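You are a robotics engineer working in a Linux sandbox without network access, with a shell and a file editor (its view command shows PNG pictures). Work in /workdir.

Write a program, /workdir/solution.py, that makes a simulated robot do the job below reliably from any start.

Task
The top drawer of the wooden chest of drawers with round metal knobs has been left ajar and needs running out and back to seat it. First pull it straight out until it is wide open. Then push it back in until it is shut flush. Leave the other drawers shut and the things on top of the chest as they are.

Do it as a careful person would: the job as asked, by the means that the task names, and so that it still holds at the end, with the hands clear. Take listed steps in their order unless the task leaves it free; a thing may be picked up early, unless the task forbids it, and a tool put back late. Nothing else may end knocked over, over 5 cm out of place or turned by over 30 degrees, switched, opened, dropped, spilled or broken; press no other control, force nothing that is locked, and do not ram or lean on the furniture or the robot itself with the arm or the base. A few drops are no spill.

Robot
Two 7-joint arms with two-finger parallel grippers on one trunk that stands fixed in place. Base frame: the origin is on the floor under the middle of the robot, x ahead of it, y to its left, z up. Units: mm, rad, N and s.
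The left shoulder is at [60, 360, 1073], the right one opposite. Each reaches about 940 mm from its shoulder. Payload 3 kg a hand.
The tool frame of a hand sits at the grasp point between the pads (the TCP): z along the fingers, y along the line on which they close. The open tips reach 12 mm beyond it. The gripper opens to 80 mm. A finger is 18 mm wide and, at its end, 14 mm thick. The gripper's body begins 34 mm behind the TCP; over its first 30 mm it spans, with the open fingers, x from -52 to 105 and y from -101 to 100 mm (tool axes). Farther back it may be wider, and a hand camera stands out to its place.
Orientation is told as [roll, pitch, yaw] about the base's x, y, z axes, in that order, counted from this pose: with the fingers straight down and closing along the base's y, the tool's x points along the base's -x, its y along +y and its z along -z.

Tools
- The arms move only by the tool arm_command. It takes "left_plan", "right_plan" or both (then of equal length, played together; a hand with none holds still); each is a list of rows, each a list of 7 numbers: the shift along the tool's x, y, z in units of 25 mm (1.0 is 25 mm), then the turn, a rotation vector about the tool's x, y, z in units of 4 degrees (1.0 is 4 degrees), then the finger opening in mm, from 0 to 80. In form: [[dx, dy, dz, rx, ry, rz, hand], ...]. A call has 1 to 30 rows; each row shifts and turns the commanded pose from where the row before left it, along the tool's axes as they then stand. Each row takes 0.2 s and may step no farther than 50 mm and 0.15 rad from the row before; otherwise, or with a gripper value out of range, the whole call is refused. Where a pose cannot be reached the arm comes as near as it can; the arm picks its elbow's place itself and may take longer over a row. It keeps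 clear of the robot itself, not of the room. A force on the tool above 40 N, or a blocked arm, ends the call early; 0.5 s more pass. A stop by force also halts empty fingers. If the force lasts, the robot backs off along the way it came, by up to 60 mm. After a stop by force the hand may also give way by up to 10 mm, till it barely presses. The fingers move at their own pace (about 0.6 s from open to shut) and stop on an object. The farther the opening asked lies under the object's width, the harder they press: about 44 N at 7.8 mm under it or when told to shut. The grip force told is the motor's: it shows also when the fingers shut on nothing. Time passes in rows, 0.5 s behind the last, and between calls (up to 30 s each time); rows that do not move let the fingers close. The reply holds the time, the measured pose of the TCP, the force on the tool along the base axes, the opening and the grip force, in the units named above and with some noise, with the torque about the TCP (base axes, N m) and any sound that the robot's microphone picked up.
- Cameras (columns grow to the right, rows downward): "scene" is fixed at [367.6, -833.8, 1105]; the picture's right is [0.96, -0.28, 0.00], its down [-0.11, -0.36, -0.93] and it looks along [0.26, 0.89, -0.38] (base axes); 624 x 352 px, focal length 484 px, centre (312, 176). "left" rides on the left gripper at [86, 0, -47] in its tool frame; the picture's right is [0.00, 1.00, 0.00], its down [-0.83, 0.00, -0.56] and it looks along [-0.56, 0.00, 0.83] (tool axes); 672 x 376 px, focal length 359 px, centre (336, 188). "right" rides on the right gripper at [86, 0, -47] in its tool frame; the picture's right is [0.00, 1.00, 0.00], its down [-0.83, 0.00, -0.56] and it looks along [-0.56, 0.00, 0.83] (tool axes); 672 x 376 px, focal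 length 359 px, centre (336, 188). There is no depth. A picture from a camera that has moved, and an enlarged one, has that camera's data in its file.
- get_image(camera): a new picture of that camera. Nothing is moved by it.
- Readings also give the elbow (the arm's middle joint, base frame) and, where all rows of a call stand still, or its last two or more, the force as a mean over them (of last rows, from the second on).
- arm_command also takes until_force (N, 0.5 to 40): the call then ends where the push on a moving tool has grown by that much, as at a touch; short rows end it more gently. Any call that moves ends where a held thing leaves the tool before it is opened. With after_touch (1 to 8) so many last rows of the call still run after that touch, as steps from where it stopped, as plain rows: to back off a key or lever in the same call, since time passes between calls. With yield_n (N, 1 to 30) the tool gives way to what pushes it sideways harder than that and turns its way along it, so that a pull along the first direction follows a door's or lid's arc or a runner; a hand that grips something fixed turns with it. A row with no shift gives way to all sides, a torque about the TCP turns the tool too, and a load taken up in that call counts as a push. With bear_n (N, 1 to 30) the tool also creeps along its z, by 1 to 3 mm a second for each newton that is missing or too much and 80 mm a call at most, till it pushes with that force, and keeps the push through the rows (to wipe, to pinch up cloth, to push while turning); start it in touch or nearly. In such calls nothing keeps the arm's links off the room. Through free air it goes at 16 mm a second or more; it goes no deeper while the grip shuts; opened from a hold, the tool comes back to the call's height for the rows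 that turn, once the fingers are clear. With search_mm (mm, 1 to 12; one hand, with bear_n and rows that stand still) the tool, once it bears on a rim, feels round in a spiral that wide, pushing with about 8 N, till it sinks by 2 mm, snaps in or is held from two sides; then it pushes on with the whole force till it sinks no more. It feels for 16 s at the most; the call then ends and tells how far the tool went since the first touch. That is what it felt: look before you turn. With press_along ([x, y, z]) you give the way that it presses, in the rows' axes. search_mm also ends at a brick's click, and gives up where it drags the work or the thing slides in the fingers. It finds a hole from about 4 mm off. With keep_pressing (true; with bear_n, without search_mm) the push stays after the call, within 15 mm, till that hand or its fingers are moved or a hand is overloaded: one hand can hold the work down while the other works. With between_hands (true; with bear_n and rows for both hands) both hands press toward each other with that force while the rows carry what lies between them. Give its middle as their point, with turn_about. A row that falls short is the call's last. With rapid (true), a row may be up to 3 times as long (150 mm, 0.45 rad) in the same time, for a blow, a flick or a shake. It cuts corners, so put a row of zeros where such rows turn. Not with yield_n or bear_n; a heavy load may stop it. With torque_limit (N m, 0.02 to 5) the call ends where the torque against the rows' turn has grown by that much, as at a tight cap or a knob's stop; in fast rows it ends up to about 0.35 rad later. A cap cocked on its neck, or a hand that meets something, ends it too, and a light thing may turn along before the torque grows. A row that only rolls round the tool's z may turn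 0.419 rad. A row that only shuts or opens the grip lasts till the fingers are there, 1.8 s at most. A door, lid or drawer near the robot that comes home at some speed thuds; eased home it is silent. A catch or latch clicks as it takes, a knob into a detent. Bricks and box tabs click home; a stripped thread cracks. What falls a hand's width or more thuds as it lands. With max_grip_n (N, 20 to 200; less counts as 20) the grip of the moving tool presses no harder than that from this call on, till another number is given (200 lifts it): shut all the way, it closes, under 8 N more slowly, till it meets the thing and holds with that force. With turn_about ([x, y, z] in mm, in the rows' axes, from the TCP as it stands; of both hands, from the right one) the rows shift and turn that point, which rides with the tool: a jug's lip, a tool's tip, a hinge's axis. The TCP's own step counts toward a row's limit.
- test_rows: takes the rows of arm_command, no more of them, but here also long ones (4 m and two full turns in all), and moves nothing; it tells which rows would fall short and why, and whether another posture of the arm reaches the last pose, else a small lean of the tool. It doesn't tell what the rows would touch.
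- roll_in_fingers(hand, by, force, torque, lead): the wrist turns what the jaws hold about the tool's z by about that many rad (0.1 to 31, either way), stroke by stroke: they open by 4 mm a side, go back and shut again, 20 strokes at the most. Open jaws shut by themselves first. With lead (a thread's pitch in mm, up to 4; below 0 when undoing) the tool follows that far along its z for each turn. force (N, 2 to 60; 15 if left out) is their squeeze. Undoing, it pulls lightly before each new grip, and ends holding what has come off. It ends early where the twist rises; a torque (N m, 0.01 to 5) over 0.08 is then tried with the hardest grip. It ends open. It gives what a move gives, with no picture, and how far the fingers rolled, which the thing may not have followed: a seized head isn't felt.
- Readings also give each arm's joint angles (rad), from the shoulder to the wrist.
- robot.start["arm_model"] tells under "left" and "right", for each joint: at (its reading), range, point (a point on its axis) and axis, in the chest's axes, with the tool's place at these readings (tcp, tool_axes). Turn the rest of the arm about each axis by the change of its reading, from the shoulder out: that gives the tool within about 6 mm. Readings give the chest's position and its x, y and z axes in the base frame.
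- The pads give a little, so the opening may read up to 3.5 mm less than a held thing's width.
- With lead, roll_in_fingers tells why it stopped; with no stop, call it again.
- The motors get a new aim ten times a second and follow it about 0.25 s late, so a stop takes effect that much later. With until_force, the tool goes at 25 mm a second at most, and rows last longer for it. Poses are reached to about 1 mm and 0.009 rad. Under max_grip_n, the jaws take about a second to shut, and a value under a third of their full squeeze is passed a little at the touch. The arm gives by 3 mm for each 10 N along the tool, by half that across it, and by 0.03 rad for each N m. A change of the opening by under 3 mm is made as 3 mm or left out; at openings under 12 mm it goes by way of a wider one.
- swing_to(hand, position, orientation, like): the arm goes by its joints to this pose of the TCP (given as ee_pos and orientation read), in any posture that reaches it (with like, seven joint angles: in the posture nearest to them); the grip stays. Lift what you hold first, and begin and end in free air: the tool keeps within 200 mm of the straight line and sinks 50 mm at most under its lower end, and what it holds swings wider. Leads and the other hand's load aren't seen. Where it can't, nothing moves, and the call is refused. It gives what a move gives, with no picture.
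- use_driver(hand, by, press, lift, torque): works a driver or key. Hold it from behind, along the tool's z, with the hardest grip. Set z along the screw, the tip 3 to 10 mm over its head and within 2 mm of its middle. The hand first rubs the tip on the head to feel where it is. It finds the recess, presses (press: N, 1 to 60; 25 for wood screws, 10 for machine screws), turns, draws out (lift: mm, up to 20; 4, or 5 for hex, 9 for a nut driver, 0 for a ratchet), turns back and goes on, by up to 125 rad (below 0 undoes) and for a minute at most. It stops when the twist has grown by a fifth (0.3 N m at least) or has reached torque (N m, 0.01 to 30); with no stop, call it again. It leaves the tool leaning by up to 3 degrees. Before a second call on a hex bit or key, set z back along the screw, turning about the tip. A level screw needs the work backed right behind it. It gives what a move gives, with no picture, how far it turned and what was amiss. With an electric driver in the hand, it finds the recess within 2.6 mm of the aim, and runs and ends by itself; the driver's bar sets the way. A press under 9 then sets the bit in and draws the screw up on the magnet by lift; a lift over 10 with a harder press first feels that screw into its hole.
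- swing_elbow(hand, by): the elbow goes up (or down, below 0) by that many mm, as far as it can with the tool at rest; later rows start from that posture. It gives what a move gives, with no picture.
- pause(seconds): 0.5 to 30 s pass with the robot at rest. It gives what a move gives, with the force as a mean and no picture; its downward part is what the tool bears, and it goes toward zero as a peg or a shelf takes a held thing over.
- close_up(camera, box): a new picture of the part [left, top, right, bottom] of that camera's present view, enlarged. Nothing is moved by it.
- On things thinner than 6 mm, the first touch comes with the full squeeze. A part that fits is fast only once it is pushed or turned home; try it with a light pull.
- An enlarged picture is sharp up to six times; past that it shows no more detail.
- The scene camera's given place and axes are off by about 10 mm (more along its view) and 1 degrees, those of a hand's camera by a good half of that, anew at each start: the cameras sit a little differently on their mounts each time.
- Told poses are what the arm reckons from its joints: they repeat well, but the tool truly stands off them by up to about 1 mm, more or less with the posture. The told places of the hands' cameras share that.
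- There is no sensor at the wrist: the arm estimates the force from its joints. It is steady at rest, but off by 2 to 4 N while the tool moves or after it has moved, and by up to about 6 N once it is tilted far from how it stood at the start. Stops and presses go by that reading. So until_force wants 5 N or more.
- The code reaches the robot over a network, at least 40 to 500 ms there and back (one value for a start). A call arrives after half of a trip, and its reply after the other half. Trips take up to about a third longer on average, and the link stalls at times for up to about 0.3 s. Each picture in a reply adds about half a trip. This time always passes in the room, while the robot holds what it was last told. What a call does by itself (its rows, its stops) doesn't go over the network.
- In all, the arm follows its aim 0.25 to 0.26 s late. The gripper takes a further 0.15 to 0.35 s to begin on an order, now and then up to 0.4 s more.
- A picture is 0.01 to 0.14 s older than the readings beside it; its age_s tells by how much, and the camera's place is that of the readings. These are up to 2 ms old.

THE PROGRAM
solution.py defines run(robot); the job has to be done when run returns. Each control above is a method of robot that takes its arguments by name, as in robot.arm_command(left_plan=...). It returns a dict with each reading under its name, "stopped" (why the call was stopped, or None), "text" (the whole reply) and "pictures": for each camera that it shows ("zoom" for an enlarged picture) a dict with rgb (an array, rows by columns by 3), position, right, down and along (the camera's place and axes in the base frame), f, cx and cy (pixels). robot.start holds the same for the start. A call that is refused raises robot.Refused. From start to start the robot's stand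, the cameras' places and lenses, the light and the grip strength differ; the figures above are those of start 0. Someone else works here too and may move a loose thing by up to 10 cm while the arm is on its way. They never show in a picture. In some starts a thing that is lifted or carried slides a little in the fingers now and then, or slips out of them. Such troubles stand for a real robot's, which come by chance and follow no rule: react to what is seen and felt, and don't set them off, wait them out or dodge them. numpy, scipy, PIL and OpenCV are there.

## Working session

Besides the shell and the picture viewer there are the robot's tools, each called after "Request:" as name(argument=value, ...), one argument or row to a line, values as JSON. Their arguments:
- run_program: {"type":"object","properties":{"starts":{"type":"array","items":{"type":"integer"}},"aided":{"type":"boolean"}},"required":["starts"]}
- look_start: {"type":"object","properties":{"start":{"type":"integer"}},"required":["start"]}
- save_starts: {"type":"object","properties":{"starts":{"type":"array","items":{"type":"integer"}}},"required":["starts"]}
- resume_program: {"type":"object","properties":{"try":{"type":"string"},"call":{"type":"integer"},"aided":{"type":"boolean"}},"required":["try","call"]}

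Start 0 reads:
time_s: 0.0
left_ee_pos: [628.1, 215.2, 852.5]
left_orientation: [0.0, 0.0, -0.002]
left_force: [0.0, 0.0, 0.0]
left_ft_torque: [0.0, 0.0, 0.0]
left_grip_width: 80.1
left_gripper_force: 0.1
left_joint angles: [0.187, 0.436, 0.061, 2.087, -0.045, 0.618, 0.279]
left_elbow: [263.8, 315.9, 1324.0]
right_ee_pos: [596.4, -364.7, 873.3]
right_orientation: [0.0, 0.0, -0.002]
right_force: [0.0, 0.0, 0.0]
right_ft_torque: [0.0, 0.0, 0.0]
right_grip_width: 80.1
right_gripper_force: 0.0
right_joint angles: [0.061, 0.281, -0.068, 2.272, 0.035, 0.59, -0.031]
right_elbow: [227.0, -356.0, 1354.1]
chest position: [0.0, -0.0, 1073.1]
chest axes: [[1.0, 0.0, 0.0], [0.0, 1.0, 0.0], [0.0, 0.0, 1.0]]
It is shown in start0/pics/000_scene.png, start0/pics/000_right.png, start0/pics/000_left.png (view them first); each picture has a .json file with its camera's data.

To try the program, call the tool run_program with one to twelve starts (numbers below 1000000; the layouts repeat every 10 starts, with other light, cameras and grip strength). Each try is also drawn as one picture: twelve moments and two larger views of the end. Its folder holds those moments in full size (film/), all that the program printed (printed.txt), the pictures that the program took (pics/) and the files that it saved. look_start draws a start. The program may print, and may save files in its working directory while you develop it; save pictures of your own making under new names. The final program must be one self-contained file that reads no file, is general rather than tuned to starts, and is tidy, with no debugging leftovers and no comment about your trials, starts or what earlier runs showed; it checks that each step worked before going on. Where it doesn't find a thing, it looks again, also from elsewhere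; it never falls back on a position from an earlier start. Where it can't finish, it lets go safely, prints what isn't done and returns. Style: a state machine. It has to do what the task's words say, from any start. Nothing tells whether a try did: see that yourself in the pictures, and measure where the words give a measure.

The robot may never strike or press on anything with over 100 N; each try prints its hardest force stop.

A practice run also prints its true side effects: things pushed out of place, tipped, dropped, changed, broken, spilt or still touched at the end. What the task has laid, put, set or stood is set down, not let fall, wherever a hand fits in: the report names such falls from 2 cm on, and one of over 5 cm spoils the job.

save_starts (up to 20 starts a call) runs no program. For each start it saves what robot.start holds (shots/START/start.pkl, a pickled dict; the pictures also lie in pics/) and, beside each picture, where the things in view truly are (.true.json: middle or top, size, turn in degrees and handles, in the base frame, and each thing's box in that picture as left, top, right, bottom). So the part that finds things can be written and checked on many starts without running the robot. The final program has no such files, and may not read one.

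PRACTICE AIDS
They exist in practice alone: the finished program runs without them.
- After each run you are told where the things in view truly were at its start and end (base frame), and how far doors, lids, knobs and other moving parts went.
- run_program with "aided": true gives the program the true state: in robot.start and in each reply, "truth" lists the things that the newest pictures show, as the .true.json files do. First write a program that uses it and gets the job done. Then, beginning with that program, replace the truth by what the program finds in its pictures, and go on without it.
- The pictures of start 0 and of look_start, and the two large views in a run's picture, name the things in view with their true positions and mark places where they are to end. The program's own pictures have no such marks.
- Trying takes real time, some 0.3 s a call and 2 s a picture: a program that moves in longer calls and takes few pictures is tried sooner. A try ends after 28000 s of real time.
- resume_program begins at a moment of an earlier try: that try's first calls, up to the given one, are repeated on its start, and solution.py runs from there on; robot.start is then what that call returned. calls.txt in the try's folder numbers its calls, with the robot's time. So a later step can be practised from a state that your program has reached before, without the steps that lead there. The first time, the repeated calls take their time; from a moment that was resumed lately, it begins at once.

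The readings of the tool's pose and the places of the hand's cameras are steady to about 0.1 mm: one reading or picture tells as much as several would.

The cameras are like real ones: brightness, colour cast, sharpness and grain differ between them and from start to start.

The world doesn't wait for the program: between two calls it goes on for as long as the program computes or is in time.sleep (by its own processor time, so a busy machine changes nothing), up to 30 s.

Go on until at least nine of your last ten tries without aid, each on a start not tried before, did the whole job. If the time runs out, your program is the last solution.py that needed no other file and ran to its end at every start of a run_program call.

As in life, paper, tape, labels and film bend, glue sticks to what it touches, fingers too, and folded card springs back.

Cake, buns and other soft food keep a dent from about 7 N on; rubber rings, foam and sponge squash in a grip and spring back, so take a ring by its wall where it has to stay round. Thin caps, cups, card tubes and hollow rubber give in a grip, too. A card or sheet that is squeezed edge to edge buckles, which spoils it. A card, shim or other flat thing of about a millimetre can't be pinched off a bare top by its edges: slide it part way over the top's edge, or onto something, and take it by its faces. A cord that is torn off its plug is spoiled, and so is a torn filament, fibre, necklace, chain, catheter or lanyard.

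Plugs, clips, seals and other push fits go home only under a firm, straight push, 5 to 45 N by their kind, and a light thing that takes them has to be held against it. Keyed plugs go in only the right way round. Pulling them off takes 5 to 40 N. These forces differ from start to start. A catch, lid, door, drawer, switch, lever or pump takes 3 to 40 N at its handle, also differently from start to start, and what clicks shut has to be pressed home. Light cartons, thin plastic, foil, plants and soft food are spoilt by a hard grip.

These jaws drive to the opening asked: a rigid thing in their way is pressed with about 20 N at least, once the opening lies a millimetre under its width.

```bash
cd /workdir; ls -laR . | head -50; cat start0/pics/*.json
```

```text
.:
total 16
drwxr-xr-x  4 agent agent 4096 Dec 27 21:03 .
drwxr-xr-x 22 root  root  4096 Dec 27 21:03 ..
drwxr-xr-x  2 agent agent 4096 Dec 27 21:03 pics
drwxr-xr-x  3 agent agent 4096 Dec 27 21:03 start0

./pics:
total 8
drwxr-xr-x 2 agent agent 4096 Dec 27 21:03 .
drwxr-xr-x 4 agent agent 4096 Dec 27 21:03 ..

./start0:
total 12
drwxr-xr-x 3 agent agent 4096 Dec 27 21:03 .
drwxr-xr-x 4 agent agent 4096 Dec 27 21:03 ..
drwxr-xr-x 2 agent agent 4096 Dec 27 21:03 pics

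./start0/pics:
total 808
drwxr-xr-x 2 agent agent   4096 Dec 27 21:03 .
drwxr-xr-x 3 agent agent   4096 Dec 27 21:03 ..
-rw-r--r-- 1 agent agent    192 Jan  1  1970 000_left.json
-rw-r--r-- 1 agent agent 283137 Jan  1  1970 000_left.png
-rw-r--r-- 1 agent agent    193 Jan  1  1970 000_right.json
-rw-r--r-- 1 agent agent 253038 Jan  1  1970 000_right.png
-rw-r--r-- 1 agent agent    197 Jan  1  1970 000_scene.json
-rw-r--r-- 1 agent agent 265486 Jan  1  1970 000_scene.png
{"position": [542.8, 214.8, 899.7], "right": [0.0013, 1.0, 0.0011], "down": [0.8263, -0.0017, 0.5631], "along": [0.5631, 0.0002, -0.8263], "f": 359.1, "cx": 336.0, "cy": 188.0, "age_s": 0.033}{"position": [510.3, -365.5, 920.6], "right": [0.0007, 1.0, 0.0017], "down": [0.8267, -0.0015, 0.5627], "along": [0.5627, 0.0009, -0.8267], "f": 359.1, "cx": 336.0, "cy": 188.0, "age_s": 0.022}{"position": [367.6, -833.8, 1105.0], "right": [0.9594, -0.2821, 0.0], "down": [-0.1066, -0.3625, -0.9259], "along": [0.2612, 0.8882, -0.3779], "f": 483.6, "cx": 312.0, "cy": 176.0, "age_s": 0.047}
```

View /workdir/start0/pics/000_scene.png

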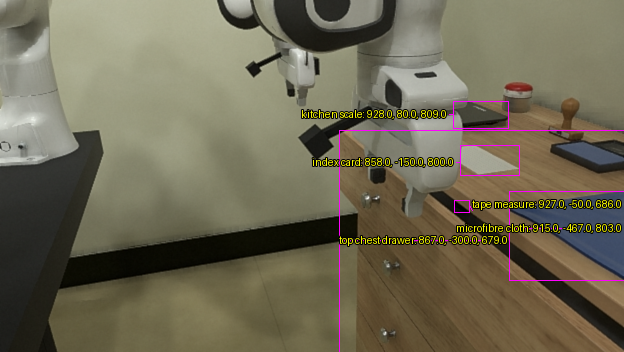

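View /workdir/start0/pics/000_right.png

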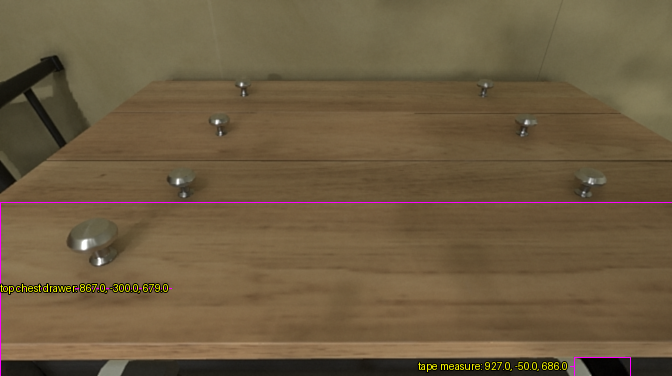

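View /workdir/start0/pics/000_left.png

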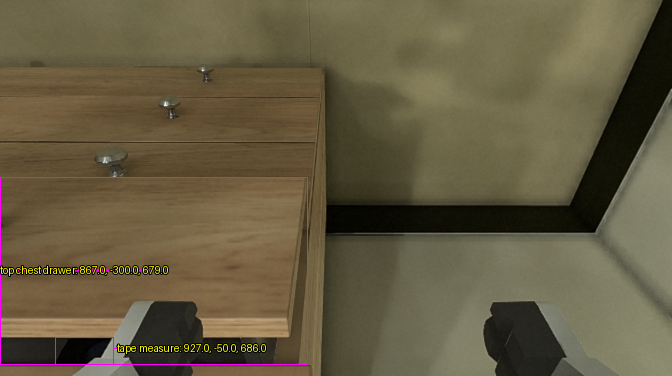

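Request:
save_starts(
  starts=[0,1,2,3,4,5,6,7,8,9,10,11,12,13,14,15,16,17,18,19],
)

```text
shots/0: start.pkl, pics/000_scene.true.json, pics/000_right.true.json, pics/000_left.true.json
shots/1: start.pkl, pics/000_scene.true.json, pics/000_right.true.json, pics/000_left.true.json
shots/2: start.pkl, pics/000_scene.true.json, pics/000_right.true.json, pics/000_left.true.json
shots/3: start.pkl, pics/000_scene.true.json, pics/000_right.true.json, pics/000_left.true.json
shots/4: start.pkl, pics/000_scene.true.json, pics/000_right.true.json, pics/000_left.true.json
shots/5: start.pkl, pics/000_scene.true.json, pics/000_right.true.json, pics/000_left.true.json
shots/6: start.pkl, pics/000_scene.true.json, pics/000_right.true.json, pics/000_left.true.json
shots/7: start.pkl, pics/000_scene.true.json, pics/000_right.true.json, pics/000_left.true.json
shots/8: start.pkl, pics/000_scene.true.json, pics/000_right.true.json, pics/000_left.true.json
shots/9: start.pkl, pics/000_scene.true.json, pics/000_right.true.json, pics/000_left.true.json
shots/10: start.pkl, pics/000_scene.true.json, pics/000_right.true.json, pics/000_left.true.json
shots/11: start.pkl, pics/000_scene.true.json, pics/000_right.true.json, pics/000_left.true.json
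shots/12: start.pkl, pics/000_scene.true.json, pics/000_right.true.json, pics/000_left.true.json
shots/13: start.pkl, pics/000_scene.true.json, pics/000_right.true.json, pics/000_left.true.json
shots/14: start.pkl, pics/000_scene.true.json, pics/000_right.true.json, pics/000_left.true.json
shots/15: start.pkl, pics/000_scene.true.json, pics/000_right.true.json, pics/000_left.true.json
shots/16: start.pkl, pics/000_scene.true.json, pics/000_right.true.json, pics/000_left.true.json
shots/17: start.pkl, pics/000_scene.true.json, pics/000_right.true.json, pics/000_left.true.json
shots/18: start.pkl, pics/000_scene.true.json, pics/000_right.true.json, pics/000_left.true.json
shots/19: start.pkl, pics/000_scene.true.json, pics/000_right.true.json, pics/000_left.true.json
```

```bash
cd /workdir; ls -R shots | head -40; ls pics | head; nproc; python3 -c "import cv2, scipy, numpy; print(cv2.__version__, scipy.__version__, numpy.__version__)"
```

```text
shots:
0
1
10
11
12
13
14
15
16
17
18
19
2
3
4
5
6
7
8
9

shots/0:
pics
start.pkl

shots/0/pics:
000_left.json
000_left.png
000_left.true.json
000_right.json
000_right.png
000_right.true.json
000_scene.json
000_scene.png
000_scene.true.json

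shots/1:
pics
start.pkl
2
4.12.0 1.16.1 2.3.5
```

```bash
cd /workdir; cat shots/0/pics/000_scene.true.json; echo; cat shots/0/pics/000_right.true.json; echo; python3 -c "
import pickle, pprint
s=pickle.load(open('shots/0/start.pkl','rb'))
for k,v in s.items():
    if k=='pictures':
        for c,p in v.items(): print(c,{a:(b if a!='rgb' else b.shape) for a,b in p.items()})
    else: print(k, v)
"
python3 -c "
from PIL import Image
for g,rng in enumerate([range(0,4),range(4,8),range(8,12),range(12,16),range(16,20)]):
    im=Image.new('RGB',(1968,376*4))
    for i,s in enumerate(rng):
        x=0
        for c in ['scene','left','right']:
            p=Image.open(f'shots/{s}/pics/000_{c}.png'); im.paste(p,(x,376*i)); x+=p.width
    im.save(f'/tmp/m{g}.png')
"
```

```text
{"time_s": 0.0, "things": [{"name": "top chest drawer", "centre": [867.0, -300.0, 679.0], "handles": [[696.0, -47.0, 698.0], [696.0, -553.0, 698.0]], "moves": "slides", "axis": [-1.0, 0.0, 0.0], "now": 50.0, "shut_open": [0.0, 343.0], "box": [339, 130, 624, 352]}, {"name": "kitchen scale", "centre": [928.0, 80.0, 809.0], "size": [170.0, 220.0, 18.0], "yaw": -90.0, "tilt": 0, "foot_top_z": [800.0, 818.0], "box": [453, 101, 508, 128]}, {"name": "microfibre cloth", "centre": [915.0, -467.0, 803.0], "corners": [[1035.0, -339.0, 804.0], [782.0, -340.0, 803.0], [787.0, -590.0, 803.0], [1039.0, -588.0, 803.0]], "top_z": 805.0, "own_corners": [[782.0, -340.0, 803.0], [787.0, -590.0, 803.0], [1039.0, -588.0, 803.0], [1035.0, -339.0, 804.0]], "lies_open": 1.0, "box": [509, 191, 624, 280]}, {"name": "index card", "centre": [858.0, -150.0, 800.0], "size": [127.0, 76.0, 0.0], "yaw": -90.0, "tilt": 0, "foot_top_z": [800.0, 800.0], "box": [460, 145, 519, 175]}, {"name": "tape measure", "centre": [927.0, -50.0, 686.0],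 "size": [72.0, 32.0, 67.0], "yaw": 20.0, "tilt": 1, "foot_top_z": [652.0, 720.0], "box": [454, 200, 469, 212]}]}
{"time_s": 0.0, "things": [{"name": "top chest drawer", "centre": [867.0, -300.0, 679.0], "handles": [[696.0, -47.0, 698.0], [696.0, -553.0, 698.0]], "moves": "slides", "axis": [-1.0, 0.0, 0.0], "now": 50.0, "shut_open": [0.0, 343.0], "box": [0, 202, 672, 376]}, {"name": "kitchen scale", "centre": [928.0, 80.0, 809.0], "size": [170.0, 220.0, 18.0], "yaw": -90.0, "tilt": 0, "foot_top_z": [800.0, 818.0]}, {"name": "microfibre cloth", "centre": [915.0, -467.0, 803.0], "corners": [[1035.0, -339.0, 804.0], [782.0, -340.0, 803.0], [787.0, -590.0, 803.0], [1039.0, -588.0, 803.0]], "top_z": 805.0, "own_corners": [[782.0, -340.0, 803.0], [787.0, -590.0, 803.0], [1039.0, -588.0, 803.0], [1035.0, -339.0, 804.0]], "lies_open": 1.0}, {"name": "index card", "centre": [858.0, -150.0, 800.0], "size": [127.0, 76.0, 0.0], "yaw": -90.0, "tilt": 0, "foot_top_z": [800.0, 800.0]}, {"name": "tape measure", "centre": [927.0, -50.0, 686.0], "size": [72.0, 32.0, 67.0], "yaw": 20.0, "tilt": 1, "foot_top_z": [652.0, 720.0], "box": [574, 357, 630, 376]}]}
stopped None
text time_s: 0.0
left_ee_pos: [628.1, 215.2, 852.5]
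left_orientation: [0.0, 0.0, -0.002]
left_force: [0.0, 0.0, 0.0]
left_ft_torque: [0.0, 0.0, 0.0]
left_grip_width: 80.1
left_gripper_force: 0.1
left_joint angles: [0.187, 0.436, 0.061, 2.087, -0.045, 0.618, 0.279]
left_elbow: [263.8, 315.9, 1324.0]
right_ee_pos: [596.4, -364.7, 873.3]
right_orientation: [0.0, 0.0, -0.002]
right_force: [0.0, 0.0, 0.0]
right_ft_torque: [0.0, 0.0, 0.0]
right_grip_width: 80.1
right_gripper_force: 0.0
right_joint angles: [0.061, 0.281, -0.068, 2.272, 0.035, 0.59, -0.031]
right_elbow: [227.0, -356.0, 1354.1]
chest position: [0.0, -0.0, 1073.1]
chest axes: [[1.0, 0.0, 0.0], [0.0, 1.0, 0.0], [0.0, 0.0, 1.0]]
time_s 0.0
left_ee_pos [628.1, 215.2, 852.5]
left_orientation [0.0, 0.0, -0.002]
left_force [0.0, 0.0, 0.0]
left_ft_torque [0.0, 0.0, 0.0]
left_grip_width 80.1
left_gripper_force 0.1
left_joint angles [0.187, 0.436, 0.061, 2.087, -0.045, 0.618, 0.279]
left_elbow [263.8, 315.9, 1324.0]
right_ee_pos [596.4, -364.7, 873.3]
right_orientation [0.0, 0.0, -0.002]
right_force [0.0, 0.0, 0.0]
right_ft_torque [0.0, 0.0, 0.0]
right_grip_width 80.1
right_gripper_force 0.0
right_joint angles [0.061, 0.281, -0.068, 2.272, 0.035, 0.59, -0.031]
right_elbow [227.0, -356.0, 1354.1]
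chest position [0.0, -0.0, 1073.1]
chest axes [[1.0, 0.0, 0.0], [0.0, 1.0, 0.0], [0.0, 0.0, 1.0]]
scene {'position': array([ 367.6, -833.8, 1105. ]), 'right': array([ 0.9594, -0.2821,  0.    ]), 'down': array([-0.1066, -0.3625, -0.9259]), 'along': array([ 0.2612,  0.8882, -0.3779]), 'f': 483.6, 'cx': 312.0, 'cy': 176.0, 'age_s': 0.047, 'rgb': (352, 624, 3)}
right {'position': array([ 510.3, -365.5,  920.6]), 'right': array([7.0e-04, 1.0e+00, 1.7e-03]), 'down': array([ 0.8267, -0.0015,  0.5627]), 'along': array([ 0.5627,  0.0009, -0.8267]), 'f': 359.1, 'cx': 336.0, 'cy': 188.0, 'age_s': 0.022, 'rgb': (376, 672, 3)}
left {'position': array([542.8, 214.8, 899.7]), 'right': array([0.0013, 1.    , 0.0011]), 'down': array([ 0.8263, -0.0017,  0.5631]), 'along': array([ 5.631e-01,  2.000e-04, -8.263e-01]), 'f': 359.1, 'cx': 336.0, 'cy': 188.0, 'age_s': 0.033, 'rgb': (376, 672, 3)}
arm_model {'left': {'at': [0.18762, 0.43703, 0.06196, 2.08672, -0.0452, 0.61854, 0.27855], 'range': [[-2.86234, 2.86234], [-1.72788, 1.72788], [-2.86234, 2.86234], [0.10472, 3.03687], [-2.86234, 2.86234], [-0.57596, 3.12414], [-3.64774, 2.07694]], 'point': [[60.0, 360.0, 0.0], [60.0, 360.0, 0.0], [191.4, 335.0, 286.3], [263.8, 316.1, 251.4], [543.4, 239.4, -13.5], [543.4, 239.4, -13.5], [628.0, 215.0, -120.4]], 'axis': [[0.0, 0.0, -1.0], [0.1865, 0.9825, 0.0], [-0.4159, 0.079, -0.906], [0.2413, 0.9701, -0.0262], [-0.5576, 0.1607, 0.8144], [0.2769, 0.9609, 0.0], [-0.0005, 0.0001, 1.0]], 'slides': [False, False, False, False, False, False, False], 'tcp': [628.1, 215.0, -220.4], 'tool_axes': [[-1.0, 0.0021, -0.0005], [0.0021, 1.0, -0.0001], [0.0005, -0.0001, -1.0]]}, 'right': {'at': [0.06056, 0.281, -0.06789, 2.2719, 0.03421, 0.58992, -0.03159], 'range': [[-2.86234, 2.86234], [-1.72788, 1.72788], [-2.86234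, 2.86234], [0.10472, 3.03687], [-2.86234, 2.86234], [-0.57596, 3.12414], [-3.64774, 2.07694]], 'point': [[60.0, -360.0, 0.0], [60.0, -360.0, 0.0], [147.5, -354.7, 303.6], [226.7, -355.5, 280.8], [508.7, -362.0, 7.5], [508.7, -362.0, 7.5], [596.7, -364.9, -99.5]], 'axis': [[0.0, 0.0, 1.0], [-0.0605, 0.9982, 0.0], [0.2768, 0.0168, 0.9608], [0.0047, 0.9998, -0.0188], [0.5558, -0.0183, -0.8311], [0.0332, 0.9995, 0.0003], [-0.0003, 0.0003, -1.0]], 'slides': [False, False, False, False, False, False, False], 'tcp': [596.6, -364.9, -199.5], 'tool_axes': [[-1.0, 0.0016, 0.0003], [0.0016, 1.0, 0.0003], [-0.0003, 0.0003, -1.0]]}}
```

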